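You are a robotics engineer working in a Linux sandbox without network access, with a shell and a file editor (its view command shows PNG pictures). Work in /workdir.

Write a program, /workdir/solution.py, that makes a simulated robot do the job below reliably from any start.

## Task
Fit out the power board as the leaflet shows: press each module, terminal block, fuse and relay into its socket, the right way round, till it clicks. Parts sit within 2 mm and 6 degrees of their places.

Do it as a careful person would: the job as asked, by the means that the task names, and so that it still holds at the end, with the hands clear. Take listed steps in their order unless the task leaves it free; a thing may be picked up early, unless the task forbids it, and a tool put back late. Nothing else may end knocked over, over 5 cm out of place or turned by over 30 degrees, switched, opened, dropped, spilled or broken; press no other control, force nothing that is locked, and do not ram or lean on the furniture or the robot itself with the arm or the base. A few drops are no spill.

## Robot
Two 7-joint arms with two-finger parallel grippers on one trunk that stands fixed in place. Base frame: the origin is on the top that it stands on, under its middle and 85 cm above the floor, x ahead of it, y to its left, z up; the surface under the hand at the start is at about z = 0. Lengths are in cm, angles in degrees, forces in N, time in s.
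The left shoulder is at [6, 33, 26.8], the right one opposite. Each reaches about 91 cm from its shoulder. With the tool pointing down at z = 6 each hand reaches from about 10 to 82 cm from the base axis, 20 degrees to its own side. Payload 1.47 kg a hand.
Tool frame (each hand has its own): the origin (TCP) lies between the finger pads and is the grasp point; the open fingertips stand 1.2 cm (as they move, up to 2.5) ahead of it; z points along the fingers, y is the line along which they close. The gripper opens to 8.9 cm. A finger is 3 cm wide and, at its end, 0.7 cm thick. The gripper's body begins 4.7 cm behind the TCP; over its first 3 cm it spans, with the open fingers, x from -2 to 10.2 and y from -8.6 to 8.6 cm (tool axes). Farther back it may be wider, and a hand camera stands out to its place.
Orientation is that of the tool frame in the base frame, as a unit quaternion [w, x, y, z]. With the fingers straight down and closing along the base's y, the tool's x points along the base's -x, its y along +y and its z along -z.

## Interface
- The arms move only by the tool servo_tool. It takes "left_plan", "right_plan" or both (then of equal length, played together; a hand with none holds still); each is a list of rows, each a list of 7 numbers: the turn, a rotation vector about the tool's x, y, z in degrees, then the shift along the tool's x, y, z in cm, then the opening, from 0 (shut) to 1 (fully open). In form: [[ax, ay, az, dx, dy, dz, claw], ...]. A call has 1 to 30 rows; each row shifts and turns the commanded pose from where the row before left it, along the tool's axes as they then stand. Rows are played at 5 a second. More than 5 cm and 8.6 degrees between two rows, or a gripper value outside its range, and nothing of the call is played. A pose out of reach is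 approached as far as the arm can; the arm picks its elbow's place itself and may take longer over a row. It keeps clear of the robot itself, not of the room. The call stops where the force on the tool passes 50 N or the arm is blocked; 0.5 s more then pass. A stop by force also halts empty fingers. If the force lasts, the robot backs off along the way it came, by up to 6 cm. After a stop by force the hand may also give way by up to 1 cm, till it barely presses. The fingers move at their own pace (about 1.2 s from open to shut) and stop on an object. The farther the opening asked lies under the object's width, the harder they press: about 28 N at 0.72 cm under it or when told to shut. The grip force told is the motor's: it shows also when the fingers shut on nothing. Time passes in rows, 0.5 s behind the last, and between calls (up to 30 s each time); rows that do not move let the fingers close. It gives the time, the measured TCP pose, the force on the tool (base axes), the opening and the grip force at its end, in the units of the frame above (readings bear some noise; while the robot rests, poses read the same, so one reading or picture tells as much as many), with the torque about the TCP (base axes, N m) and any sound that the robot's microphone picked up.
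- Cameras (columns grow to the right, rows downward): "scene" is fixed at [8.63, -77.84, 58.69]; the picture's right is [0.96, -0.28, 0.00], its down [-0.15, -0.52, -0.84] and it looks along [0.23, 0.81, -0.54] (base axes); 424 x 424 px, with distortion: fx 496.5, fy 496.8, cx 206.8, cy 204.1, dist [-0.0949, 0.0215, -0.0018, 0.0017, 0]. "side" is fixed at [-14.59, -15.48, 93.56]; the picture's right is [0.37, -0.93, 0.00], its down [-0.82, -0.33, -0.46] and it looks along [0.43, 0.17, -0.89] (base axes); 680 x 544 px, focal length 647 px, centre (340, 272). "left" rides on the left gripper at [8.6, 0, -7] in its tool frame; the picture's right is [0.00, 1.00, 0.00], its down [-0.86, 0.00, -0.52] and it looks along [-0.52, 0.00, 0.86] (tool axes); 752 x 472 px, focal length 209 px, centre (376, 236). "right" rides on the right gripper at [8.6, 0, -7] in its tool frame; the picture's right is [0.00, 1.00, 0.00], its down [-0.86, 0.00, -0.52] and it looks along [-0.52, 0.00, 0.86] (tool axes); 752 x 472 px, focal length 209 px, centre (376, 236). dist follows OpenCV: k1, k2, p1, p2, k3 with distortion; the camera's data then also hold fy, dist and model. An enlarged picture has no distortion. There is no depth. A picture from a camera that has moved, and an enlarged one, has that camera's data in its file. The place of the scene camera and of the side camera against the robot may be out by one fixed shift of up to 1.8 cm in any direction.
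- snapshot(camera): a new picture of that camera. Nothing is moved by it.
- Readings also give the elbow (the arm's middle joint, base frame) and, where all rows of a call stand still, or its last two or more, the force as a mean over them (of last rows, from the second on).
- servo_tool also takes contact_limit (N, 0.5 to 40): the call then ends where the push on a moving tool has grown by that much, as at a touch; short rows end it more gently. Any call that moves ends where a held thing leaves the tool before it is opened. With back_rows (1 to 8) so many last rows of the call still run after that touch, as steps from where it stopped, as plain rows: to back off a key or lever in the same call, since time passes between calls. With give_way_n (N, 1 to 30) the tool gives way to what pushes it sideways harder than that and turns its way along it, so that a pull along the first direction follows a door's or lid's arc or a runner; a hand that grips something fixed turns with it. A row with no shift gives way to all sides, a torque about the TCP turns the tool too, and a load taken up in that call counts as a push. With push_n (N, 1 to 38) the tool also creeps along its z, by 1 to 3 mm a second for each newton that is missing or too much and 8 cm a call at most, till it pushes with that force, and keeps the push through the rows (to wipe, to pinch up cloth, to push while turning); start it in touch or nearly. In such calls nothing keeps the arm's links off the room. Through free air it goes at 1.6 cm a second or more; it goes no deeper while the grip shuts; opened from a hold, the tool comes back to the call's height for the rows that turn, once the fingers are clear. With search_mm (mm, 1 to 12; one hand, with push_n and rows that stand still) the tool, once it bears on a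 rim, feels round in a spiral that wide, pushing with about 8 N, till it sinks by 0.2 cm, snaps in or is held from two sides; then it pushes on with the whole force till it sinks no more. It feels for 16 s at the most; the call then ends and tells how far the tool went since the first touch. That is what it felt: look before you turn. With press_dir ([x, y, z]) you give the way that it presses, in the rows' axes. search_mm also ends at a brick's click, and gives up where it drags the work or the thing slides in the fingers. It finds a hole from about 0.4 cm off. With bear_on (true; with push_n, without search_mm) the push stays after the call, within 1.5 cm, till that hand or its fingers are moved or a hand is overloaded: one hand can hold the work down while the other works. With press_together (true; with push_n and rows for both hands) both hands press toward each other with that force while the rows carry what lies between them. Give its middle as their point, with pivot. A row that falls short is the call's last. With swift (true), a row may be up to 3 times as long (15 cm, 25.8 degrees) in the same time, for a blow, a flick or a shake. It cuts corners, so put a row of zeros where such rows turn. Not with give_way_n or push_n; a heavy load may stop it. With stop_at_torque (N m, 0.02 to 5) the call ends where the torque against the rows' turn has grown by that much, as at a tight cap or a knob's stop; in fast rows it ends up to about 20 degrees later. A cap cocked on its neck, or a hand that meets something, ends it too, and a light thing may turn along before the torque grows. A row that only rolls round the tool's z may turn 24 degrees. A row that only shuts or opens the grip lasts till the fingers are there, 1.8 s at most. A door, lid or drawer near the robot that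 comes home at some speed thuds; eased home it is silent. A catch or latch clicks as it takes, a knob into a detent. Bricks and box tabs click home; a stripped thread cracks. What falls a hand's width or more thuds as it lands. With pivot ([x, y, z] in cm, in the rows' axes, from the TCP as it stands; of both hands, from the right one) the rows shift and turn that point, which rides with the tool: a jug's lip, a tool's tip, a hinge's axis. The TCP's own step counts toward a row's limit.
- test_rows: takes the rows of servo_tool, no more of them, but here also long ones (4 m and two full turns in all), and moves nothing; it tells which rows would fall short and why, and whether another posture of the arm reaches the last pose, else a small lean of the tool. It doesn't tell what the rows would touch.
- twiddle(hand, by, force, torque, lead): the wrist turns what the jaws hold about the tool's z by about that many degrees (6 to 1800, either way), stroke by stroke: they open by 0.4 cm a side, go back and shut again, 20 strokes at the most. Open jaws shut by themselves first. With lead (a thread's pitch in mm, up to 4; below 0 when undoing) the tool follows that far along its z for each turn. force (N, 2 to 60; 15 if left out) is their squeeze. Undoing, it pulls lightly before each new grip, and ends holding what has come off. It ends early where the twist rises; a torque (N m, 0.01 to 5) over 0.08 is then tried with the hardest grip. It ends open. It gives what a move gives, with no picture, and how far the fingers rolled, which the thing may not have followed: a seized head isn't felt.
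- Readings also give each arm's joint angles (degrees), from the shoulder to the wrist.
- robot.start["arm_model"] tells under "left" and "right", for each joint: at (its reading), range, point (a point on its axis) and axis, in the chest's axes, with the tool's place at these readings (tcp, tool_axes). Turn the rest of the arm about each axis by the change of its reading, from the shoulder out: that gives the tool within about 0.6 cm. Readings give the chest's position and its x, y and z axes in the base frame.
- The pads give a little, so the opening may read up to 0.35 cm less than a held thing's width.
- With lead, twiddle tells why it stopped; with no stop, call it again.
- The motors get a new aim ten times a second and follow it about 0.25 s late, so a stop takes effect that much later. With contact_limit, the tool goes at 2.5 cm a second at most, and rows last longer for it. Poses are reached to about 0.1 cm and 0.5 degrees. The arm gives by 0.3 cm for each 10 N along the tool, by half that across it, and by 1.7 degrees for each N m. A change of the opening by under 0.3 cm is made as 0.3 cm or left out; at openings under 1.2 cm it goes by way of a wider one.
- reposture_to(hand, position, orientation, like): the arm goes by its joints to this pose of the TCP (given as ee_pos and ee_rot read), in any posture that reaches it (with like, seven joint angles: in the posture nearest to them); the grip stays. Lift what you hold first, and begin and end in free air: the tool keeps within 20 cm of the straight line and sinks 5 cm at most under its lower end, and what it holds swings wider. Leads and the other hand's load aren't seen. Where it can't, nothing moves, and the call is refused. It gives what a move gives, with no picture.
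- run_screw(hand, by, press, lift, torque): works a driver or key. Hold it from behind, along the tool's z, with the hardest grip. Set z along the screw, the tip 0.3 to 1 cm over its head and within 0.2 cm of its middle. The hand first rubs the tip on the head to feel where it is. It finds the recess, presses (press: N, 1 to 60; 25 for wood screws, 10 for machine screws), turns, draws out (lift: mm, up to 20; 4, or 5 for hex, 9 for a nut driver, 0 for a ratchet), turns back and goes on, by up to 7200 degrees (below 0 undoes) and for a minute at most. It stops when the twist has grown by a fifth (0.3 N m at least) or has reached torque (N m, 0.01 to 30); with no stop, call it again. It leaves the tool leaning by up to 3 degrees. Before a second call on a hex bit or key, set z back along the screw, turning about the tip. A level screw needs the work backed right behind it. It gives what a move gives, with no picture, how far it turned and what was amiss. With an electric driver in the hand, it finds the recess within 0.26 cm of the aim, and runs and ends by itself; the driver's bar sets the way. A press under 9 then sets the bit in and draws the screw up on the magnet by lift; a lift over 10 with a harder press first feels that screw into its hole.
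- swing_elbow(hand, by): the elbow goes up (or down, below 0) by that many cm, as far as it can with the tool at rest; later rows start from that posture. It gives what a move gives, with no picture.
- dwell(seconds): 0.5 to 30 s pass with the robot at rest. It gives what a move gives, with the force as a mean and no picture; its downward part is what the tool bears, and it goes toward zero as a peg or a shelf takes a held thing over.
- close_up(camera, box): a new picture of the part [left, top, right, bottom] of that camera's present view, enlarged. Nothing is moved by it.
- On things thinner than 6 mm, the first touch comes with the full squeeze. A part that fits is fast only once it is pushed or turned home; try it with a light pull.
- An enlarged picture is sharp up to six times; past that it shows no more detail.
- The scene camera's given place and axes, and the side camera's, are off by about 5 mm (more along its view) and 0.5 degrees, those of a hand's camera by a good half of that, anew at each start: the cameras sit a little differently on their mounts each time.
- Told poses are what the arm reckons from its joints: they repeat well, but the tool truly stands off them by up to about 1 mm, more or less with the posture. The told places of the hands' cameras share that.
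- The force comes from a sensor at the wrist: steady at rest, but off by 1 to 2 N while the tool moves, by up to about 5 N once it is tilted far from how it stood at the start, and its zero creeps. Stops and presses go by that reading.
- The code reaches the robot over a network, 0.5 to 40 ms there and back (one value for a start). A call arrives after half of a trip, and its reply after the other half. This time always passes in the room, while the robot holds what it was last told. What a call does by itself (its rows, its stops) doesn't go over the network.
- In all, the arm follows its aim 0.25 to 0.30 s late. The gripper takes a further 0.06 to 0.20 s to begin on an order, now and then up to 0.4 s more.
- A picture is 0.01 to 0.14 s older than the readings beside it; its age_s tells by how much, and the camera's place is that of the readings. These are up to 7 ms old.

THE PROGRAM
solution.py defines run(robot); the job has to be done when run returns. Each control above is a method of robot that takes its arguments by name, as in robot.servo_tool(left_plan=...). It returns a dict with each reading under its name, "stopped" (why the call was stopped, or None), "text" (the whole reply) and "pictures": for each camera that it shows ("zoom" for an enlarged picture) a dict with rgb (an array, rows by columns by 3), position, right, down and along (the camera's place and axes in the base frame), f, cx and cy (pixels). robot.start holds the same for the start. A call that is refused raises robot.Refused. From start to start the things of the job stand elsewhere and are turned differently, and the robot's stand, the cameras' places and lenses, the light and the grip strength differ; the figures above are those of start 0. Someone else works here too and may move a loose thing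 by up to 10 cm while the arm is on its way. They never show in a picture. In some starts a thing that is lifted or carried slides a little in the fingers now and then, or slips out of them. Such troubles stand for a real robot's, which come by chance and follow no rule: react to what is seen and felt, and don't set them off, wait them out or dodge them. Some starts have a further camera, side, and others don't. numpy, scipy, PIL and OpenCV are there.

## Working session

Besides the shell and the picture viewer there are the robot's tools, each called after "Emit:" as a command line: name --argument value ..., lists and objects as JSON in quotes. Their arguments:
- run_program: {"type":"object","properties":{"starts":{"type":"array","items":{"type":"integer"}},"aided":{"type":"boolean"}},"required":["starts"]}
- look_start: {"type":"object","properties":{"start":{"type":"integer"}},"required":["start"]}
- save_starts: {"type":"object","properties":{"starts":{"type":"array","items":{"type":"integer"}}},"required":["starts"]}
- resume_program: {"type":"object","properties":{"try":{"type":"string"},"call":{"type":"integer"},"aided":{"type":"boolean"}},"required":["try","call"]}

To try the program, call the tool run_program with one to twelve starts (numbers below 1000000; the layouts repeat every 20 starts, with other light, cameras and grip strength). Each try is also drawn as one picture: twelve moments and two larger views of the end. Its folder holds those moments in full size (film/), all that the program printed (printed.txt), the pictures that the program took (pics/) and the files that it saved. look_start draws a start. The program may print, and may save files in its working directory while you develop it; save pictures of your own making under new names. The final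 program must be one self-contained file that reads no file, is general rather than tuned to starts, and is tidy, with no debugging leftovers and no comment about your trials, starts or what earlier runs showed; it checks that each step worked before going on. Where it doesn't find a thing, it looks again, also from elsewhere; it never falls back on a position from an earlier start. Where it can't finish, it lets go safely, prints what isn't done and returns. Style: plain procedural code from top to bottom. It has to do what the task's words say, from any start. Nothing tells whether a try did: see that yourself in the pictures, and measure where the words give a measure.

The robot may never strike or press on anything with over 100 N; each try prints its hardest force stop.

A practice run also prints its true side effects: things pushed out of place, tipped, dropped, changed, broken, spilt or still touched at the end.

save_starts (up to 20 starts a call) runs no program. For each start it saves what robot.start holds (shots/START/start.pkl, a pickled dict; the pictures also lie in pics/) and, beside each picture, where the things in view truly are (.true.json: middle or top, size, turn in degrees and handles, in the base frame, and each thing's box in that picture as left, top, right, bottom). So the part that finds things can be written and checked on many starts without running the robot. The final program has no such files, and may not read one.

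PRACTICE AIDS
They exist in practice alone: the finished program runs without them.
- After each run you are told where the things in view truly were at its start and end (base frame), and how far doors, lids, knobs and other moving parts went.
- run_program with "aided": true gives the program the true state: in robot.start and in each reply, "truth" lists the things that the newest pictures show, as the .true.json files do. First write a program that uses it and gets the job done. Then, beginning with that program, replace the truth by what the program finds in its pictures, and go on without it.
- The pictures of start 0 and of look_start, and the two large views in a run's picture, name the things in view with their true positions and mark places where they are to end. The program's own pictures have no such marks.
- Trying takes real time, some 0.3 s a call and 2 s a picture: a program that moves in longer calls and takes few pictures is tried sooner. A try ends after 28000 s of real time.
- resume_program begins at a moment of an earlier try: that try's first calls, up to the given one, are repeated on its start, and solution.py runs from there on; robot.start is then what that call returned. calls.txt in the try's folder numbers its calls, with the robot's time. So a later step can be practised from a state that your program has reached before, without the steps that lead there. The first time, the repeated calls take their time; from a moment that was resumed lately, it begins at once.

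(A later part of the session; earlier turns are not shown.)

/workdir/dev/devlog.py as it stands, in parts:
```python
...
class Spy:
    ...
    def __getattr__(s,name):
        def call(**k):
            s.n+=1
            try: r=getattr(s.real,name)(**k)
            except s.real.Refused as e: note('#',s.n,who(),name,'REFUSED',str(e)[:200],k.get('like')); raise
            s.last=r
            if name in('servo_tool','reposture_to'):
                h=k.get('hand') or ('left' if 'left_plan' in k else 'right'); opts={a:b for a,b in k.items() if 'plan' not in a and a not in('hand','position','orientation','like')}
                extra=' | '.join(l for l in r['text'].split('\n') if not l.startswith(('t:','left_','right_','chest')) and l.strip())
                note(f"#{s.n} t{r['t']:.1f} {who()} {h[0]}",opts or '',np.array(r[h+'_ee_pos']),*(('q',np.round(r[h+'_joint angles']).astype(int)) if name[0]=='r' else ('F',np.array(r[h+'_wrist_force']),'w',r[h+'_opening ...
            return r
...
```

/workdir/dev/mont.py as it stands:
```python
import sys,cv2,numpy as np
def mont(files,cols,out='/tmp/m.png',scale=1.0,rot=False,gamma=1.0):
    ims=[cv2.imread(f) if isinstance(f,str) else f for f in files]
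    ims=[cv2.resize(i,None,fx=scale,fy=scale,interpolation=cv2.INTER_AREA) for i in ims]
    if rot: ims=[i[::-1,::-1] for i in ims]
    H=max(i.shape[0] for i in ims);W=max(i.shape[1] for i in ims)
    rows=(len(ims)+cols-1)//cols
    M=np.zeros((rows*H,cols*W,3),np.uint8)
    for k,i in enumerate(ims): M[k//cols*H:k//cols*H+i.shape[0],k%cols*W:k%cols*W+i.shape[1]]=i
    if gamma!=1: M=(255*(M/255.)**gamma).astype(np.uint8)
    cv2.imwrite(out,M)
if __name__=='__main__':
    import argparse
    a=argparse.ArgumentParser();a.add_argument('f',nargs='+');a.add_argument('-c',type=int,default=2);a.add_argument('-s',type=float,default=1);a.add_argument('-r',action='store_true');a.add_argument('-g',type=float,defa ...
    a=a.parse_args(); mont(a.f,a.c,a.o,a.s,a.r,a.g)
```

```bash
cd /workdir && cat > dv.sh <<'E'
#!/bin/bash
# usage: dv.sh run from-regex to-regex
awk "/$2/,/$3/" runs/$1/dev.txt | sed -E "s/(left|right) joints allow a turn about the tool's z of: \[[^]]*\]( \| )?//g; s/<run<<module>//; s/<run//; s/the force on the tool changed by as much as was asked.*/TOUCH/; s/\{'contact_limit': ([0-9.]+)\}/cl\1/; s/ +/ /g" | cut -c1-${4:-220}
E
chmod +x dv.sh; sed -i "s/and l.strip())/and l.strip() and 'joints allow' not in l)/" dev/devlog.py; ./dv.sh 011_start8 '#156 ' '===== small' | grep -v '^ step'
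```

```text
#156 t225.2 x_insert l [30.74 -6.04 5.81] F [-3.7 5. 13.4] w 0.88 g 27.7 heard: snap 
#157 t226.4 x_insert l [30.76 -6.04 5.8 ] F [-4.6 6. 15.8] w 0.88 g 28.0 
#160 t229.1 set_fingers<x_insert l [30.77 -6.02 5.8 ] F [-0.2 -0.1 0.2] w 2.08 g 0.0 
#161 t230.3 x_insert l [30.64 -6.02 8.14] F [-0.3 -0.2 -0.1] w 2.08 g 0.1 
 track track<x_insert v [36] sup 0.70 d(tool) [ 0. -0.01 0.07] [-0.07 -0.24 -0.02]
 after [-0. -0.01 -0.07] [ 0.07 -0.24 0.02]
#164 t232.3 x_insert l [30.67 -5.96 12.15] F [ 0.2 -0.1 -0.2] w 2.08 g 0.0 
===== large terminal block
#165 t233.7 follow<visit<next_viewpoint l [30.13 -8.84 10.79] q [ 59 12 2 124 -1 45 -119] 
#168 t236.4 follow<visit<next_viewpoint l [ 19.64 -20.31 12.24] q [ 71 21 9 108 -16 50 -91] 
 pose_in large terminal block [37, 38] [ 21.35 -20.32 1.94] tilt 0 score 18.5 merit 0.41 lead 5.4
 pose_in small terminal block [37, 38] [ 21.23 -19.9 1.89] tilt 0 score 10.1 merit 0.28 lead 2.4
 plan left ax0 w1.50/2.7 f0.96 tip [ 0. 0. -0.42] z [ 0. 0. -1.] | 
#171 t241.2 set_fingers<pick_up l [ 19.7 -20.25 12.23] F [-0.2 0.1 0.1] w 2.69 g 0.1 
#172 t243.8 follow<visit<pick_up l [ 21.31 -20.3 11.31] q [ 76 23 -3 106 1 51 1] 
 track track<close_in v [39] sup 0.96 d(tool) [-0.04 0.04 -0. ] [0. 0. 0.]
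#175 t247.6 close_in<pick_up l cl8 [ 21.31 -20.31 6.42] F [ 0.1 0. -0.2] w 2.69 g 0.1 
 track track<close_in v [39, 40] sup 0.49 d(tool) [-0.01 0. 0.01] [0. 0. 0.]
#178 t249.9 close_in<pick_up l cl8 [ 21.23 -20.28 5.96] F [-0.2 0. -0.2] w 2.69 g 0.0 
#179 t252.1 grasp<pick_up l cl3 [ 21.35 -20.2 3.8 ] F [-0.5 0. 0. ] w 2.69 g 0.1 
#180 t253.4 set_fingers<grasp<pick_up l [ 21.35 -20.2 3.79] F [-0.4 -0.2 0. ] w 0.8 g 0.2 
SETBACK the large terminal block is not squarely between the fingers
#181 t254.6 set_fingers l [ 21.35 -20.2 3.79] F [-0.6 0.1 0.2] w 2.69 g 0.0 
#182 t255.8 run<<module><_run_code r [ 31.06 -54.96 40.83] F [ 0.1 0.1 -0.1] w 8.88 g 0.0 
#183 t256.8 run<<module><_run_code l [ 21.33 -20.13 11.77] F [-0.5 -0.1 -0.1] w 2.69 g 0.0 
===== large terminal block
#184 t258.6 follow<visit<park l [37.16 23.49 25.12] q [ 39 -20 -18 130 -8 81 -14] 
#185 t260.0 follow<visit<park l [30.93 55.1 32.84] q [ 16 -42 -40 126 -25 88 -15] 
#186 t261.3 follow<visit<scan r [ 30.3 -22.93 27.27] q [ 52 -41 -24 140 -11 85 -144] 
 pose_in plug-in relay [41] [ 12.23 -30.99 1.82] tilt 56 score 4.1 merit 0.07 lead 2.0
 pose_in plug-in relay [41] [ 11.52 -33.47 1.71] tilt 44 score 3.6 merit 0.06 lead 0.1
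 pose_in large terminal block [42] [ 27.82 -23.51 1.83] tilt 88 score 10.5 merit 0.41 lead 0.3
 pose_in small terminal block [42] [ 27.92 -23.27 1.17] tilt 84 score 4.7 merit 0.21 lead 0.4
 pose_in small terminal block [42] [ 23.98 -27.11 1.69] tilt 1 score 4.0 merit 0.37 lead 0.0
#190 t271.6 follow<visit<next_viewpoint r [ 33.34 -25.46 12.33] q [ 48 -29 -32 158 -22 53 -25] 
#193 t275.1 follow<visit<next_viewpoint r [ 34.9 -19.45 16.04] q [ 79 -31 -46 148 -34 64 -94] 
#194 t277.1 follow<visit<next_viewpoint r [ 40.2 -33.38 9.81] q [ 88 -33 -86 139 -35 64 -152] 
 pose_in large terminal block [43, 44] [ 27.78 -23.49 1.71] tilt 90 score 22.8 merit 0.42 lead 8.2
 pose_in small terminal block [43, 44] [ 27.91 -23.98 1.71] tilt 90 score 12.2 merit 0.30 lead 0.9
 plan left ax1 w2.15/3.4 f0.67 tip [ 0.67 0. -1.01] z [1. 0. 0.06] | ax0 w1.50/2.7 f0.84 tip [0. 0. 0.6] z [ 0. 0. -1.]
#197 t286.4 follow<visit<park r [ 30.99 -55. 32.85] q [ 20 -43 -42 126 -27 90 -148] 
#198 t287.6 set_fingers<pick_up l [31. 54.99 32.78] F [-0.3 -0.1 0. ] w 3.4 g 0.0 
#199 t290.2 follow<visit<pick_up l [39. -4.31 27.37] q [ 58 -4 -8 117 -7 56 -70] 
#200 t291.7 follow<visit<pick_up l [ 26.12 -23.94 11.02] q [ 72 32 -1 92 -3 56 -91] 
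 track track<close_in v [45] sup 0.89 d(tool) [-0. 0.04 -0.02] [0. 0. 0.]
#203 t296.5 close_in<pick_up l cl8 [ 26.21 -23.92 5.89] F [0. 0.1 0.3] w 3.4 g 0.1 
 track track<close_in v [45, 46] sup 0.87 d(tool) [ 0.01 -0.01 -0.02] [0. 0. 0.]
#206 t298.8 close_in<pick_up l cl8 [ 26.36 -23.82 5.36] F [-0.1 -0.2 0.4] w 3.4 g 0.1 
#207 t300.5 grasp<pick_up l cl3 [ 26.49 -23.86 3.83] F [ 0. -0.2 -0.1] w 3.4 g 0.0 
#208 t303.4 grasp<pick_up l cl2 [ 26.48 -23.89 3.42] F [-0.1 0.2 0.7] w 3.36 g 0.0 stopped in row 10 (left hand): TOUCH
#209 t305.1 set_fingers<grasp<pick_up l [ 26.52 -23.9 3.46] F [-0.1 -0.1 0.7] w 2.16 g 16.7 
#210 t306.1 pick_up l [ 26.48 -23.86 4.62] F [-0.2 -0.1 -0.2] w 2.16 g 16.7 
#211 t307.5 pick_up l [ 26.23 -23.97 12.16] F [ 0. 0.2 -0.3] w 2.16 g 16.2 
 track track<check_hold v [47] sup 0.53 d(tool) [0.01 0.01 0.02] [ 0.01 -0.27 -0.01]
#214 t310.6 set_fingers<hand_over r [ 31.01 -54.98 32.85] F [ 0.1 0. -0.1] w 2.65 g 0.1 
#215 t312.7 follow<visit<hand_over l [ 23.69 -18.1 14.98] q [ 0 20 63 137 -48 1 -115] 
 track track<check_hold v [48] sup 0.51 d(tool) [ 0. 0. -0.] [-0. 0.2 0. ]
#218 t320.3 follow<visit<hand_over r [ 32.57 -24.77 17.64] q [ -5 17 -2 120 26 107 136] 
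 track track<hand_over v [49] sup 0.76 d(tool) [0.03 0.06 0.02] [ 0. -0. 0.]
 track track<close_in v [50] sup 0.74 d(tool) [ 0.03 -0. 0.03] [ 0. -0. 0.]
#223 t325.6 close_in<hand_over r cl8 [ 28.32 -21.98 15.67] F [-0.2 -1.1 0.2] w 2.65 g 0.1 
 track track<close_in v [50, 51] sup 0.60 d(tool) [ 0. 0.02 -0.03] [ 0. -0. 0.]
#226 t327.8 close_in<hand_over r cl8 [ 27.91 -21.71 15.54] F [0.1 0.1 0. ] w 2.65 g 0.1 
#227 t329.2 grasp<hand_over r cl3 [ 27.1 -21.16 15.11] F [ 0.3 -0.1 0.2] w 2.65 g 0.0 
#228 t330.6 set_fingers<grasp<hand_over r [ 27.06 -21.31 15.13] F [ 0.3 -0.7 0.3] w 1.47 g 19.7 
#229 t331.8 set_fingers<hand_over l [ 23.7 -18.06 14.91] F [-0.5 -0.2 0.4] w 3.36 g 0.0 
#230 t333.3 hand_over l cl8 [ 23.54 -16.55 16.98] F [-0.7 0.1 -0.1] w 3.36 g 0.2 
#231 t334.3 hand_over l [ 23.38 -13.91 20.61] F [-0.1 0.2 -0.3] w 3.36 g 0.0 
 track track<check_hold v [52] sup 0.38 d(tool) [-0.01 0. -0.02] [ 0.01 0.01 -0. ]
#234 t337.2 follow<visit<park l [ 16.27 -10.79 17.28] q [-42 8 122 133 -18 46 -97] 
#235 t339.1 follow<visit<park l [46.55 8.79 46.13] q [ -60 -40 78 87 -4 88 -140] 
#236 t341.8 follow<visit<park l [31.09 55. 32.93] q [-70 -31 22 127 11 83 -98] 
#237 t343.6 follow<visit<line_up r [23.43 -4.23 12.6 ] q [ 9 -26 51 151 26 49 128] 
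 track track<check_hold v [53] sup 0.28 d(tool) [0. 0. 0.] [ 0.01 0. -0. ]
SETBACK the large terminal block has shifted in the fingers
#240 t346.1 set_fingers r [23.46 -4.27 12.59] F [-0.2 -0.2 -0.4] w 2.73 g 0.0 
#241 t347.3 run<<module><_run_code r [23.47 -4.37 20.62] F [-0.4 -0.2 -0.5] w 2.73 g 0.0 
#242 t348.2 run<<module><_run_code l [31.1 54.99 40.82] F [-0.1 0.1 0. ] w 3.36 g 0.1 
===== small terminal block
```

```bash
cd /workdir && ./dv.sh 011_start8 '===== small' 'zzzz' | grep -v '^ step' | grep -v 'follow<visit<next_v' | cut -c1-260
```

```text
===== small terminal block
#243 t350.1 follow<visit<park l [30.97 55.06 32.82] q [-66 -30 19 127 9 82 -96] 
#244 t352.0 follow<visit<scan r [ 30.33 -22.94 27.3 ] q [-43 -56 42 138 32 97 164] 
 pose_in small terminal block [54] [ 23.92 -27.07 1.71] tilt 1 score 3.4 merit 0.33 lead 0.3
 pose_in plug-in relay [54] [ 11.89 -30.44 1.42] tilt 64 score 3.4 merit 0.03 lead 0.4
 pose_in plug-in relay [54] [ 9.97 -27.73 2.18] tilt 56 score 3.3 merit 0.05 lead 1.2
 pose_in plug-in relay [54] [ 25.15 -24.89 1.95] tilt 60 score 4.5 merit -0.01 lead 0.0
 pose_in small terminal block [55] [ 23.94 -27.13 1.13] tilt 1 score 4.1 merit 0.38 lead 0.1
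 pose_in plug-in relay [55] [ 25.52 -24.6 2.65] tilt 71 score 5.0 merit 0.01 lead 0.1
 pose_in large terminal block [56, 57] [ 24.02 -26.52 1.95] tilt 2 score 5.0 merit 0.18 lead 0.8
 pose_in small terminal block [56, 57] [ 23.9 -27.01 1.98] tilt 0 score 13.0 merit 0.45 lead 4.4
 plan left ax0 w1.50/2.7 f0.90 tip [ 0. -0.18 -0.42] z [ 0. -0.17 -0.98] | 
#255 t372.8 follow<visit<park r [ 31.1 -54.9 32.83] q [-83 -34 31 126 17 85 121] 
#256 t374.0 set_fingers<pick_up l [31. 55.03 32.8 ] F [0. 0.1 0. ] w 2.69 g 0.1 
#257 t377.9 follow<visit<pick_up l [44.56 -2.3 55.68] q [17 -7 14 83 27 75 65] 
#258 t380.3 follow<visit<pick_up l [ 24.22 -25.42 11.26] q [ 69 28 3 101 6 43 144] 
 track track<close_in v [58] sup 0.68 d(tool) [-0.03 0.04 -0. ] [0. 0. 0.]
#261 t384.1 close_in<pick_up l cl8 [ 24.1 -26.44 6.55] F [-0.3 0.2 0.3] w 2.69 g 0.1 
 track track<close_in v [58, 59] sup 0.63 d(tool) [-0.01 -0. 0. ] [0. 0. 0.]
#264 t386.4 close_in<pick_up l cl8 [ 24.08 -26.49 5.99] F [-0.2 -0.2 0. ] w 2.69 g 0.1 
#265 t388.5 grasp<pick_up l cl3 [ 24.02 -26.69 3.75] F [-0.2 -0.1 0.2] w 2.69 g 0.1 
#266 t390.4 set_fingers<grasp<pick_up l [ 24.02 -26.69 3.79] F [-0.2 0. 0. ] w 1.51 g 17.1 
#267 t391.6 pick_up l [ 24. -26.77 4.93] F [ 0. 0. -0.2] w 1.51 g 16.4 
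#268 t393.8 pick_up l [ 24.31 -25.46 12.42] F [-0.2 0. 0.2] w 1.51 g 17.1 
 track track<check_hold v [60] sup 0.14 d(tool) [-0. -0. -0.02] [ 0. -0.01 -0. ]
SETBACK the small terminal block has shifted in the fingers
#271 t396.3 set_fingers l [ 24.31 -25.46 12.43] F [-0.3 -0.3 0.1] w 2.73 g 0.0 heard: thud 
#272 t397.4 run<<module><_run_code r [ 31.02 -54.88 40.84] F [-0.1 0. -0.1] w 2.73 g 0.1 
#273 t398.8 run<<module><_run_code l [ 24.54 -24.13 20.34] F [ 0. -0.1 0.1] w 2.73 g 0.2 
===== small terminal block
#274 t400.2 follow<visit<park l [46.39 6.5 44.06] q [ 50 -13 -12 102 -10 72 147] 
#275 t401.7 follow<visit<park l [30.84 55.03 32.8 ] q [ 12 -40 -38 126 -23 87 118] 
#276 t404.0 follow<visit<scan r [ 30.42 -23.01 27.35] q [-47 -58 44 137 34 100 160] 
 pose_in large terminal block [61] [ 22.22 -35.6 0.93] tilt 80 score 5.2 merit 0.26 lead 0.4
 pose_in small terminal block [61] [ 22.15 -35.9 0.05] tilt 88 score 6.3 merit 0.35 lead 0.3
 pose_in large terminal block [62] [ 22.19 -35.92 0.06] tilt 80 score 5.9 merit 0.33 lead 0.2
 pose_in small terminal block [62] [ 22.16 -35.71 0.53] tilt 89 score 6.3 merit 0.36 lead 0.3
 pose_in large terminal block [63, 64] [ 22.18 -35.71 0.21] tilt 90 score 11.6 merit 0.26 lead 3.2
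 pose_in small terminal block [63, 64] [ 22.12 -35.7 0.54] tilt 90 score 15.0 merit 0.46 lead 2.7
 plan left ax0 w1.50/2.7 f0.58 tip [ 0. 0.49 -1.03] z [0. 1. 0.05] | ax1 w1.14/2.3 f0.79 tip [0. 0. 0.6] z [ 0. 0. -1.]
#286 t424.6 follow<visit<park r [ 31.02 -54.99 32.89] q [-83 -35 31 127 17 84 121] 
#287 t425.4 set_fingers<pick_up l [30.94 55. 32.8 ] F [ 0.2 0.1 -0.1] w 2.73 g 0.0 
SETBACK the left arm finds no way to the small terminal block
#288 t426.4 run<<module><_run_code r [ 31.01 -54.97 40.79] F [ 0.2 -0.4 -0.3] w 2.73 g 0.2 
#289 t427.4 run<<module><_run_code l [31.01 54.99 40.82] F [-0.1 -0.2 0.2] w 2.73 g 0.1 
===== red blade fuse
#290 t428.5 follow<visit<park r [ 31.07 -54.97 32.83] q [-76 -32 26 127 14 83 125] 
#291 t434.0 follow<visit<scan l [30.63 17.05 26.69] q [ 78 -40 -37 137 -17 83 -128] 
 pose_in large terminal block [65] [20.57 1.18 1.76] tilt 89 score 7.0 merit 0.31 lead 0.5
 pose_in small terminal block [65] [20.64 1.4 1.5 ] tilt 63 score 3.6 merit 0.16 lead 0.2
 pose_in red blade fuse [65] [25.19 15.2 1.13] tilt 92 score 6.7 merit 0.36 lead 0.5
 pose_in blue blade fuse [65] [17.47 12.13 0.22] tilt 81 score 6.9 merit 0.38 lead 0.3
 pose_in yellow blade fuse [65] [19.55 27.49 0.22] tilt 90 score 5.5 merit 0.28 lead 0.2
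 pose_in plug-in relay [65] [23.12 20.61 3.3 ] tilt 20 score 3.7 merit 0.17 lead 0.1
 pose_in red blade fuse [66] [25.19 15.2 1.15] tilt 95 score 7.0 merit 0.39 lead 0.3
 pose_in plug-in relay [66] [37.47 26.34 1.53] tilt 0 score 16.6 merit 0.51 lead 0.6
 pose_in plug-in relay [66] [34.35 11.09 2.69] tilt 1 score 11.8 merit 0.42 lead 0.3
 pose_in red blade fuse [67, 68] [25.19 15.22 1.16] tilt 87 score 10.4 merit 0.28 lead 3.4
 plan right ax1 w1.86/3.1 f0.28 tip [ 0.15 0. -1.04] z [ 1. 0. -0.05] | ax0 w0.44/1.6 f0.71 tip [0. 0. 0.78] z [ 0. 0. -1.]
#303 t463.3 follow<visit<park l [31.12 47.05 25.35] q [ 87 36 -132 132 25 94 128] 
#304 t465.1 follow<visit<park l [31.08 54.97 32.73] q [ 81 42 -140 126 25 88 113] 
#305 t466.4 set_fingers<pick_up r [ 31.07 -54.98 32.86] F [-0.1 -0.4 -0.2] w 3.0 g 0.1 
#306 t469.3 follow<visit<pick_up r [ 52.23 -19.97 52.48] q [ -4 -25 16 109 6 55 22] 
#307 t473.0 follow<visit<pick_up r [26.47 15.57 11.02] q [ 68 19 0 113 0 48 -126] 
 track track<close_in v [69] sup 0.72 d(tool) [0.07 0.04 0.02] [0. 0. 0.]
#310 t477.3 close_in<pick_up r cl8 [26.43 15.51 4.9 ] F [-0.1 -0.2 -0.2] w 3.0 g 0.1 
 track track<close_in v [69, 70] sup 0.72 d(tool) [ 0. -0.01 -0. ] [0. 0. 0.]
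#313 t479.5 close_in<pick_up r cl8 [26.42 15.55 4.52] F [ 0. -0.4 -0.3] w 3.0 g 0.1 
#314 t480.7 grasp<pick_up r cl3 [26.39 15.6 3.7 ] F [-0.2 -0.5 -0.3] w 3.0 g 0.0 
#315 t483.0 grasp<pick_up r cl2 [26.4 15.54 3.43] F [ 0.1 -0.5 0.2] w 3.0 g 0.0 stopped in row 9 (right hand): TOUCH
#316 t484.9 set_fingers<grasp<pick_up r [26.41 15.53 3.47] F [-0.2 -0.1 0.1] w 1.85 g 16.3 
#317 t485.9 pick_up r [26.39 15.57 4.66] F [-0.2 -0.5 -0.4] w 1.85 g 16.5 
#318 t487.2 pick_up r [26.44 15.46 12.16] F [ 0. -0.5 -0.2] w 1.85 g 16.4 
 track track<check_hold v [71] sup 0.93 d(tool) [0.01 0. 0.03] [ 0. 0.25 -0.02]
#321 t489.7 set_fingers<hand_over l [31.08 54.96 32.73] F [-0.1 0.1 -0.2] w 1.6 g 0.0 
#322 t492.6 follow<visit<hand_over r [29.1 14.8 13.49] q [ 9 19 44 126 59 38 -52] 
 track track<check_hold v [72] sup 0.64 d(tool) [0. 0. 0.01] [0. 0.21 0. ]
#325 t495.4 follow<visit<hand_over l [46.34 45.07 29.53] q [ 80 34 -115 114 32 85 116] 
#326 t498.2 follow<visit<hand_over l [35.81 23.82 15.47] q [ 0 23 -11 118 36 106 156] 
 track track<hand_over v [73] sup 0.74 d(tool) [-0. -0.1 0. ] [-0. -0. -0.]
 track track<close_in v [74] sup 0.86 d(tool) [-0.07 -0. -0.04] [-0. -0. -0.]
#331 t503.5 close_in<hand_over l cl8 [32.17 20.14 13.8 ] F [-0.6 -0.2 -0.5] w 1.6 g 0.0 
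 track track<close_in v [74, 75] sup 0.82 d(tool) [-0. 0. -0.03] [-0. -0. -0.]
#334 t505.6 close_in<hand_over l cl8 [31.7 19.82 13.6 ] F [-0.6 -0.1 -0.3] w 1.6 g 0.0 
#335 t507.0 grasp<hand_over l cl3 [31.16 19.19 13.34] F [-0.7 -0.1 -0.4] w 1.6 g 0.1 
#336 t508.4 set_fingers<grasp<hand_over l [31.16 19.19 13.32] F [-1. 0.6 -0.2] w 0.53 g 26.2 
#337 t509.5 set_fingers<hand_over r [29.07 14.82 13.43] F [ 0.1 -0.4 0. ] w 3.09 g 0.1 
#338 t511.1 hand_over r cl8 [30.05 13.15 15.14] F [-0.4 -0.4 0. ] w 3.09 g 0.1 
#339 t512.1 hand_over r [31.77 10.3 18.1 ] F [-0.1 -0.4 0. ] w 3.09 g 0.1 
 track track<check_hold v [76] sup 0.53 d(tool) [-0. 0. -0.01] [0. 0.12 0. ]
#342 t514.8 follow<visit<park r [33.59 8.52 35.83] q [ 15 -4 31 103 24 75 -43] 
#343 t517.4 follow<visit<park r [ 50.1 -37.58 44.17] q [-37 -26 22 114 18 67 -43] 
#344 t518.5 follow<visit<park r [ 31. -54.93 32.78] q [-48 -29 5 127 3 81 -44] 
#345 t520.5 follow<visit<line_up l [27.03 3.98 12.76] q [ 12 -17 42 148 16 46 132] 
 track track<check_hold v [77] sup 0.70 d(tool) [-0. 0.01 -0.01] [0.01 0.02 0.02]
#348 t524.1 line_up<x_insert l cl8 [27. 3.97 8.4 ] F [-0.1 -0.2 0.2] w 0.53 g 26.2 
 track track<check_hold v [78] sup 0.75 d(tool) [-0. 0. -0.01] [ 0.01 -0.2 0.01]
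#352 t526.6 line_up<x_insert l cl4 [26.87 3.85 7.14] F [0.3 0.3 0.1] w 0.53 g 26.3 
 lined [-0.08 -0.03 0.86 -0.18 0.33 0.21] board shift [-0.06 -0.12 0.02]
#353 t528.1 x_insert l cl3 [26.91 3.86 6.96] F [-0.4 -0.3 0.8] w 0.53 g 26.4 stopped in row 5 (left hand): TOUCH
 touch [-0.04 -0.02 0.68 -0.18 0.33 0.21]
#354 t545.1 x_insert l {'push_n': 8, 'search_mm': 3} [26.89 3.8 6.34] F [-2.3 -1.3 1.2] w 0.53 g 26.1 the left tool went since the first touch: [-0.03, -0.04, -0.51] | stopped in row 3 (left hand): it sank and bears agai
 searched [-0.03 -0.03 0.06 0.71 -0.24 -0.11]
#355 t546.3 x_insert l [26.93 3.8 6.33] F [-3. -0.9 3.8] w 0.53 g 26.8 
#356 t547.5 x_insert l [26.93 3.81 6.33] F [-2.6 -0.2 6.2] w 0.53 g 26.4 
#357 t548.6 x_insert l [26.94 3.8 6.33] F [-3.2 1.3 9.2] w 0.53 g 26.9 
#358 t549.8 x_insert l [26.99 3.78 6.32] F [-3.7 2.1 12. ] w 0.53 g 26.7 
#359 t551.0 x_insert l [26.99 3.81 6.08] F [-2.6 0.3 7.3] w 0.53 g 26.2 heard: snap 
#360 t552.1 x_insert l [26.99 3.81 6.05] F [-3.1 0.6 8.5] w 0.53 g 26.5 
#361 t553.3 x_insert l [27. 3.8 6.03] F [-4.3 2. 12.1] w 0.53 g 26.7 
#362 t554.5 x_insert l [27.01 3.77 6. ] F [-4.9 3.4 15.7] w 0.53 g 26.2 
#363 t555.7 x_insert l [27.04 3.76 5.99] F [-5.9 4.8 18.8] w 0.53 g 26.6 
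#364 t556.9 x_insert l [27.04 3.75 5.98] F [-4.8 5.6 21.2] w 0.53 g 26.8 
#365 t558.0 x_insert l [27.06 3.74 5.98] F [-5.6 7.2 24.6] w 0.53 g 26.5 
#366 t559.2 x_insert l [27.1 3.72 5.98] F [-6.1 8.6 27.7] w 0.53 g 26.4 
#369 t562.3 set_fingers<x_insert l [27.08 3.73 6. ] F [ 0. -0.1 0.3] w 1.6 g 0.1 
#370 t563.5 x_insert l [27.03 3.89 8.14] F [-0.3 0. -0.1] w 1.6 g 0.1 
 track track<x_insert v [81] sup 0.15 d(tool) [-0. -0. -0.05] [-0.03 0.01 -0. ]
 after [-0. -0. 0.05] [ 0.01 -0.03 0. ]
#373 t565.5 x_insert l [27.01 3.88 12.18] F [-0.5 0.2 0.2] w 1.6 g 0.1 
===== blue blade fuse
 pose_in blue blade fuse [82, 83] [17.44 12.18 0.28] tilt 86 score 12.4 merit 0.39 lead 4.4
===== yellow blade fuse
 pose_in yellow blade fuse [84, 85] [19.54 27.46 0.28] tilt 86 score 12.5 merit 0.41 lead 4.2
 plan right ax1 w1.86/3.1 f0.27 tip [-0.13 0. -1.04] z [-1. 0. -0.06] | ax0 w0.44/1.6 f0.71 tip [0. 0. 0.78] z [ 0. 0. -1.]
#387 t589.0 follow<visit<park l [47.96 52.11 30.8 ] q [-44 0 51 131 101 -55 -67] 
#388 t590.6 follow<visit<park l [51.6 59.31 36.74] q [-49 -1 44 121 98 -43 -31] stops so far: 1, the hardest at 50 N | stopped (left hand): the force on the tool passed its limit at 50 N (the readings are from after the 
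SETBACK the left arm was stopped on its way: stopped (left hand): the force on the tool passed its limit at 50 N (the readings are from after the stop); the commanded pose is now the measured one
#389 t592.6 run<<module><_run_code r [ 30.99 -55. 40.84] F [-0.2 -0.1 -0.5] w 3.09 g 0.0 stops so far: 1, the hardest at 50 N 
#390 t593.6 run<<module><_run_code l [47.54 53.4 40.23] F [-0.3 -0.2 0.2] w 1.6 g 0.1 stops so far: 1, the hardest at 50 N 
===== yellow blade fuse
#391 t595.8 follow<visit<park l [55.09 54.03 67.62] q [-45 -23 24 111 62 2 -47] stops so far: 1, the hardest at 50 N 
#392 t598.2 follow<visit<park l [30.95 54.99 32.76] q [-48 -28 5 127 2 81 -44] stops so far: 1, the hardest at 50 N 
 pose_in yellow blade fuse [86, 87] [19.5 27.49 0.37] tilt 87 score 11.5 merit 0.35 lead 4.2
 plan right ax1 w1.86/3.1 f0.27 tip [-0.13 0. -1.04] z [-1. 0. -0.06] | ax0 w0.44/1.6 f0.71 tip [0. 0. 0.78] z [ 0. 0. -1.]
#400 t610.4 set_fingers<pick_up r [16.9 17.57 9.93] F [ 0.1 0.1 -0.1] w 3.09 g 0.1 stops so far: 1, the hardest at 50 N 
# 401 follow<visit<pick_up reposture_to REFUSED it found no way there; nothing moved [50.777053559379745, 45.01457015111425, 36.78471117703584, 82.07252141409691, -28.198564493394933, 62.21587671551127, -152.0]
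# 402 follow<visit<pick_up reposture_to REFUSED it found no way there; nothing moved [70.20806506965745, 39.21522193406182, 9.086076004239763, 83.13927473452992, -6.34454292032138, 58.079216979884045, -164.0]
# 403 follow<visit<pick_up reposture_to REFUSED it found no way there; nothing moved [35.994465784762106, 60.65686338532175, 66.1922484897898, 79.6783266464291, -55.36217561815575, 74.79651000650794, -140.0]
SETBACK the right arm finds no way to the yellow blade fuse
#404 t612.5 run<<module><_run_code r [16.91 17.58 14.58] F [-0.1 -0.2 -0.7] w 3.09 g 0.1 right hand out of reach, approached as far as the arm can: row 2 (row 2: the arm would meet the other arm; short by 3.4 cm and 0.0 
#405 t613.7 run<<module><_run_code l [31. 54.99 40.76] F [-0.5 0.2 0. ] w 1.6 g 0.0 stops so far: 1, the hardest at 50 N 
===== plug-in relay
#406 t615.2 follow<visit<park l [31.05 55.05 32.76] q [-46 -28 3 127 2 81 -43] stops so far: 1, the hardest at 50 N 
 pose_in plug-in relay [88, 89] [37.22 26.29 1.85] tilt 0 score 32.9 merit 0.53 lead 14.1
 plan right ax0 w2.78/4.0 f0.98 tip [0. 0. 0.33] z [ 0. 0. -1.] | 
#413 t625.3 set_fingers<pick_up r [35.99 12.19 11.33] F [-0.2 -0.4 -1.1] w 3.97 g 0.0 stops so far: 1, the hardest at 50 N 
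#414 t628.0 follow<visit<pick_up r [33.17 42.28 35.55] q [ 71 42 -1 54 3 44 -54] stops so far: 1, the hardest at 50 N 
#415 t629.2 follow<visit<pick_up r [37.31 26.27 11.47] q [ 62 47 0 68 0 66 -63] stops so far: 1, the hardest at 50 N 
 track track<close_in v [90] sup 0.91 d(tool) [-0.04 -0.01 -0. ] [0. 0. 0.]
#418 t632.8 close_in<pick_up r cl8 [37.24 26.26 7.19] F [ 0.3 -0.5 0. ] w 3.97 g 0.1 stops so far: 1, the hardest at 50 N 
 track track<close_in v [90, 91] sup 0.77 d(tool) [-0.04 0.01 0.01] [0. 0. 0.]
#421 t635.1 close_in<pick_up r cl8 [37.25 26.17 6.64] F [-0.1 -0.5 -0.3] w 3.97 g 0.1 stops so far: 1, the hardest at 50 N 
#422 t637.5 grasp<pick_up r cl3 [37.3 26.24 4.05] F [ 0.3 -0.6 -0.6] w 3.97 g 0.0 stops so far: 1, the hardest at 50 N 
#423 t639.4 set_fingers<grasp<pick_up r [37.3 26.24 4.04] F [ 0.3 -0.7 -0.3] w 2.79 g 19.4 stops so far: 1, the hardest at 50 N 
#424 t640.6 pick_up r [37.27 26.24 5.24] F [-0.1 -0.5 -0.8] w 2.79 g 19.3 stops so far: 1, the hardest at 50 N 
#425 t642.0 pick_up r [37.38 26.3 12.77] F [ 0.1 -0.5 -0.8] w 2.79 g 18.7 stops so far: 1, the hardest at 50 N 
 track track<check_hold v [92] sup 0.85 d(tool) [-0.02 0. 0.02] [0.03 0.23 0.01]
#428 t645.4 follow<visit<line_up r [31.19 3.66 12.82] q [ 76 3 -20 131 2 46 -36] stops so far: 1, the hardest at 50 N 
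 track track<check_hold v [93] sup 0.85 d(tool) [-0.02 -0.01 0.03] [-0.04 0.09 -0. ]
#431 t648.8 line_up<x_insert r cl8 [31.25 3.59 8.99] F [ 0. 0.3 -0.7] w 2.79 g 19.0 stops so far: 1, the hardest at 50 N 
 track track<check_hold v [94] sup 0.89 d(tool) [-0.01 -0. 0.01] [-0.03 -0.14 0.01]
#435 t651.4 line_up<x_insert r cl4 [31.23 3.62 7.72] F [ 0. -0.5 -0.3] w 2.79 g 19.2 stops so far: 1, the hardest at 50 N 
 lined [-0.01 0.05 1.36 0.14 -0.12 -0.05] board shift [ 0. -0.1 -0. ]
#436 t653.2 x_insert r cl3 [31.2 3.54 7.24] F [-0.4 -0.8 -0.1] w 2.79 g 19.1 stops so far: 1, the hardest at 50 N | stopped in row 6 (right hand): TOUCH
 touch [-0.05 -0.03 0.88 0.06 -0.03 -0.05]
#437 t654.4 x_insert r [31.2 3.57 7.22] F [-0.8 -2.9 2.5] w 2.79 g 18.9 stops so far: 1, the hardest at 50 N 
#438 t655.6 x_insert r [31.22 3.6 7.16] F [-1.1 -3.9 3.7] w 2.79 g 18.9 stops so far: 1, the hardest at 50 N 
#439 t656.8 x_insert r [31.22 3.59 7.12] F [-1. -2.7 3.7] w 2.79 g 18.6 stops so far: 1, the hardest at 50 N 
#440 t658.0 x_insert r [31.22 3.59 7.11] F [-1.2 -2.5 3.8] w 2.79 g 19.6 stops so far: 1, the hardest at 50 N 
#441 t659.1 x_insert r [31.21 3.62 7.04] F [-1.5 -3.3 6.2] w 2.79 g 18.8 stops so far: 1, the hardest at 50 N 
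#442 t660.3 x_insert r [31.21 3.61 6.95] F [-2. -3.8 7.3] w 2.79 g 18.7 stops so far: 1, the hardest at 50 N 
#443 t661.5 x_insert r [31.21 3.62 6.93] F [-2.2 -4. 8.3] w 2.79 g 19.0 stops so far: 1, the hardest at 50 N 
#444 t662.7 x_insert r [31.23 3.63 6.85] F [-2.6 -4.4 9. ] w 2.79 g 18.5 stops so far: 1, the hardest at 50 N 
#445 t663.8 x_insert r [31.24 3.64 6.83] F [-2.5 -4.6 10.5] w 2.79 g 19.1 stops so far: 1, the hardest at 50 N 
#446 t665.0 x_insert r [31.23 3.66 6.8 ] F [-3.3 -5.8 12.5] w 2.79 g 19.1 stops so far: 1, the hardest at 50 N 
#447 t666.2 x_insert r [31.23 3.67 6.8 ] F [-3.4 -6. 13.2] w 2.79 g 18.9 stops so far: 1, the hardest at 50 N 
#448 t667.4 x_insert r [31.24 3.69 6.76] F [-3.8 -6.2 14.7] w 2.79 g 18.7 stops so far: 1, the hardest at 50 N 
#451 t670.1 set_fingers<x_insert r [31.23 3.69 6.78] F [ 0. -0.2 -0.4] w 3.99 g 0.1 stops so far: 1, the hardest at 50 N 
#452 t671.4 x_insert r [31.22 3.55 9.07] F [ 0. 0.2 -0.6] w 3.99 g 0.1 stops so far: 1, the hardest at 50 N 
 track track<x_insert v [97] sup 0.59 d(tool) [-0.01 0.01 -0.26] [0.37 0.13 0.11]
 after [ 0. -0. 0.26] [ 0.13 0.37 -0.11]
#455 t673.5 x_insert r [31.24 3.58 12.99] F [ 0.2 -0.3 -0.8] w 3.99 g 0.0 stops so far: 1, the hardest at 50 N 
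===== plug-in relay
 pose_in plug-in relay [98, 99] [34.33 11.13 2.76] tilt 0 score 28.4 merit 0.49 lead 12.3
 plan right ax0 w2.78/4.0 f0.98 tip [0. 0. 0.33] z [ 0. 0. -1.] | 
#462 t683.9 set_fingers<pick_up r [20.28 9.56 12.49] F [-0.1 -0.2 -0.4] w 3.99 g 0.1 stops so far: 1, the hardest at 50 N 
#463 t686.8 follow<visit<pick_up r [34.41 11.23 12.38] q [ 69 18 -13 112 5 51 -99] stops so far: 1, the hardest at 50 N 
 track track<close_in v [100] sup 0.97 d(tool) [-0.03 -0.04 0.03] [0. 0. 0.]
#466 t690.5 close_in<pick_up r cl8 [34.39 11.11 8.09] F [-0.2 0.1 -0.2] w 3.99 g 0.0 stops so far: 1, the hardest at 50 N 
 track track<close_in v [100, 101] sup 0.95 d(tool) [-0. 0. -0.] [0. 0. 0.]
#469 t692.8 close_in<pick_up r cl8 [34.41 11.16 7.5 ] F [-0.4 -0.6 -0.6] w 3.99 g 0.0 stops so far: 1, the hardest at 50 N 
#470 t695.2 grasp<pick_up r cl3 [34.34 10.97 4.86] F [-0.1 0. -0.3] w 3.99 g 0.1 stops so far: 1, the hardest at 50 N 
#471 t696.6 set_fingers<grasp<pick_up r [34.34 10.98 4.87] F [-0.2 0. 0. ] w 2.79 g 19.5 stops so far: 1, the hardest at 50 N 
#472 t697.8 pick_up r [34.32 10.98 6.09] F [-0.9 0.1 -1. ] w 2.79 g 19.8 stops so far: 1, the hardest at 50 N 
#473 t698.9 pick_up r [34.37 11.05 13.55] F [-0.3 0. -0.9] w 2.79 g 20.1 stops so far: 1, the hardest at 50 N 
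 track track<check_hold v [102] sup 0.76 d(tool) [ 0. -0.01 0.02] [-0.04 0.02 0. ]
#476 t702.3 follow<visit<line_up r [31.18 -1.42 12.8 ] q [ 82 -4 -31 139 -3 45 -37] stops so far: 1, the hardest at 50 N 
 track track<check_hold v [103] sup 0.73 d(tool) [-0. -0. 0.] [-0.03 0.01 0.01]
#479 t705.7 line_up<x_insert r cl8 [31.27 -1.4 8.78] F [-0.1 -0.1 -0.9] w 2.79 g 19.7 stops so far: 1, the hardest at 50 N 
 track track<check_hold v [104] sup 0.79 d(tool) [-0. 0. 0.01] [-0.03 0.16 0.04]
#483 t708.3 line_up<x_insert r cl4 [31.26 -1.36 7.65] F [ 0.2 -0.4 -0.9] w 2.79 g 19.8 stops so far: 1, the hardest at 50 N 
 lined [-0.02 -0.02 1.36 -0.06 -0.03 -0.14] board shift [0.03 0.04 0.01]
#484 t710.3 x_insert r cl3 [31.21 -1.38 7.2 ] F [-1.2 -1. -0.6] w 2.79 g 19.4 stops so far: 1, the hardest at 50 N | stopped in row 7 (right hand): TOUCH
 touch [-0.08 -0.05 0.91 -0.22 0.13 -0.05]
#485 t719.9 x_insert r {'push_n': 8, 'search_mm': 3} [31.25 -1.51 6.74] F [-0.4 -2. 0.6] w 2.79 g 19.5 the right tool went since the first touch: [0.04, -0.14, -0.24] | stops so far: 1, the hardest at 50 N | stopped in r
 searched [-0.05 -0.14 0.45 0.68 0.22 0.35]
#486 t721.1 x_insert r [31.26 -1.5 6.74] F [-1.1 -3.9 3.2] w 2.79 g 18.9 stops so far: 1, the hardest at 50 N 
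#487 t722.2 x_insert r [31.26 -1.5 6.74] F [-1.6 -2.9 4.5] w 2.79 g 19.9 stops so far: 1, the hardest at 50 N 
#488 t723.4 x_insert r [31.26 -1.49 6.73] F [-2.3 -3.9 7.1] w 2.79 g 20.0 stops so far: 1, the hardest at 50 N 
#489 t724.6 x_insert r [31.27 -1.48 6.73] F [-2.8 -4.8 9.6] w 2.79 g 19.7 stops so far: 1, the hardest at 50 N 
#490 t725.8 x_insert r [31.28 -1.47 6.72] F [-3.5 -5.6 12. ] w 2.79 g 19.6 stops so far: 1, the hardest at 50 N 
#491 t726.9 x_insert r [31.28 -1.44 6.69] F [-3.8 -6.5 14.3] w 2.79 g 19.3 stops so far: 1, the hardest at 50 N 
#492 t728.1 x_insert r [31.29 -1.42 6.69] F [-4. -6.9 15.1] w 2.79 g 19.4 stops so far: 1, the hardest at 50 N 
#493 t729.3 x_insert r [31.28 -1.41 6.66] F [-3.2 -7.3 16.4] w 2.79 g 20.1 stops so far: 1, the hardest at 50 N 
#494 t730.5 x_insert r [31.31 -1.4 6.6 ] F [-3.6 -7.6 18.2] w 2.79 g 19.6 stops so far: 1, the hardest at 50 N 
#495 t731.6 x_insert r [31.32 -1.38 6.57] F [-3.6 -6.6 19. ] w 2.79 g 19.3 stops so far: 1, the hardest at 50 N 
#496 t732.8 x_insert r [31.32 -1.35 6.5 ] F [-3.9 -7. 20.6] w 2.79 g 19.5 stops so far: 1, the hardest at 50 N 
#497 t734.0 x_insert r [31.28 -1.34 6.15] F [-2.9 -6. 14.8] w 2.79 g 19.7 heard: snap | stops so far: 1, the hardest at 50 N 
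#500 t736.7 set_fingers<x_insert r [31.28 -1.33 6.15] F [ 0.2 -0.3 -0.5] w 3.99 g 0.1 stops so far: 1, the hardest at 50 N 
#501 t737.9 x_insert r [31.24 -1.54 8.56] F [ 0.1 -0.3 -0.6] w 3.99 g 0.1 stops so far: 1, the hardest at 50 N 
 track track<x_insert v [107] sup 0.71 d(tool) [-0. 0.02 0.02] [ 2.03 -0.03 0.08]
 after [-0.01 -0. -0.02] [-0.05 2.03 -0.05]
#504 t740.0 x_insert r [31.23 -1.45 12.54] F [ 0.1 -0.1 -0.2] w 3.99 g 0.2 stops so far: 1, the hardest at 50 N 
```

```bash
cd /workdir
ls runs/011_start8 runs/011_start8/film; sed -n 385,390p runs/011_start8/calls.txt | cut -c1-600; grep -n '#38[0-8] ' runs/011_start8/dev.txt | cut -c1-700
```

```text
runs/011_start8:
calls.txt
dev.txt
film
film.png
log.pkl
pics
printed.txt
solution.py

runs/011_start8/film:
00_0s.png
01_36s.png
02_58s.png
03_96s.png
04_122s.png
05_177s.png
06_224s.png
07_320s.png
08_399s.png
09_554s.png
10_654s.png
11_740s.png
385 582.3 s dwell
386 582.4 s close_up
387 589.0 s reposture_to
388 590.6 s reposture_to
389 592.6 s servo_tool
390 593.6 s servo_tool
381:#381 t577.9 follow<visit<next_viewpoint l  [21.4  13.19  9.39] q [-33  20  97 144 151 -43  56]  
382:#384 t581.3 follow<visit<next_viewpoint l  [31.07 18.73  9.43] q [-42  33  89 138 136 -51 -12]  
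385:#387 t589.0 follow<visit<park l  [47.96 52.11 30.8 ] q [-44   0  51 131 101 -55 -67]  
386:#388 t590.6 follow<visit<park l  [51.6  59.31 36.74] q [-49  -1  44 121  98 -43 -31] stops so far: 1, the hardest at 50 N | stopped (left hand): the force on the tool passed its limit at 50 N (the readings are from after the stop); the commanded pose is now the measured one 
```

View /workdir/runs/011_start8/film.png

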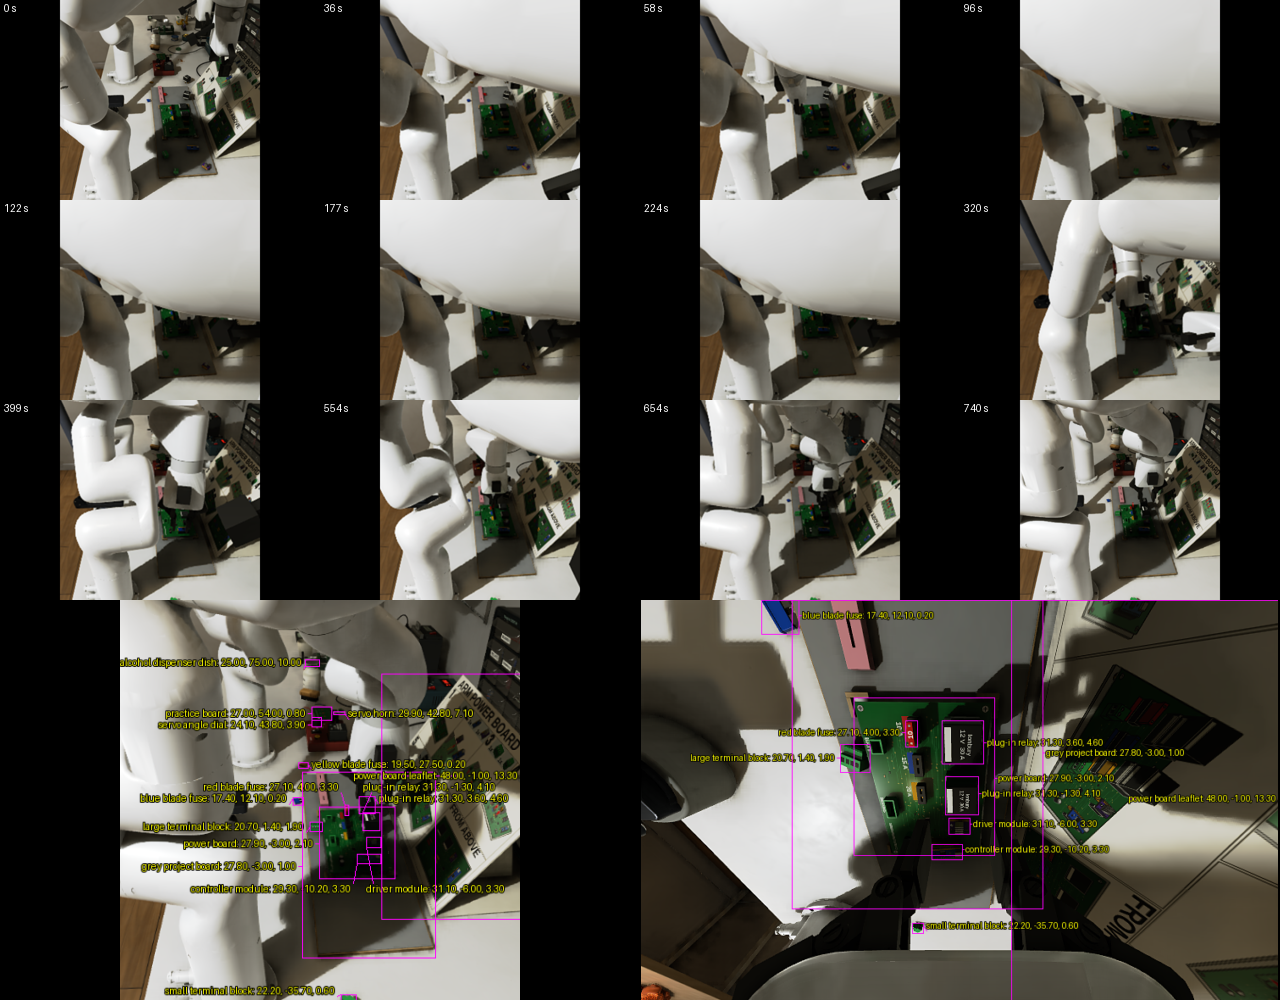

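```bash
cd /workdir/dev && python3 - <<'E'
import cv2,numpy as np
from mont import mont
a=cv2.resize(cv2.imread('/workdir/shots/8/pics/000_scene.png'),None,fx=1.8,fy=1.8,interpolation=cv2.INTER_CUBIC)
b=cv2.imread('/workdir/shots/8/pics/000_left.png')
import os
c=cv2.imread('/workdir/shots/8/pics/000_side.png') if os.path.exists('/workdir/shots/8/pics/000_side.png') else b
mont([a,c],2,gamma=0.7)
E
```

```text
(no output)
```

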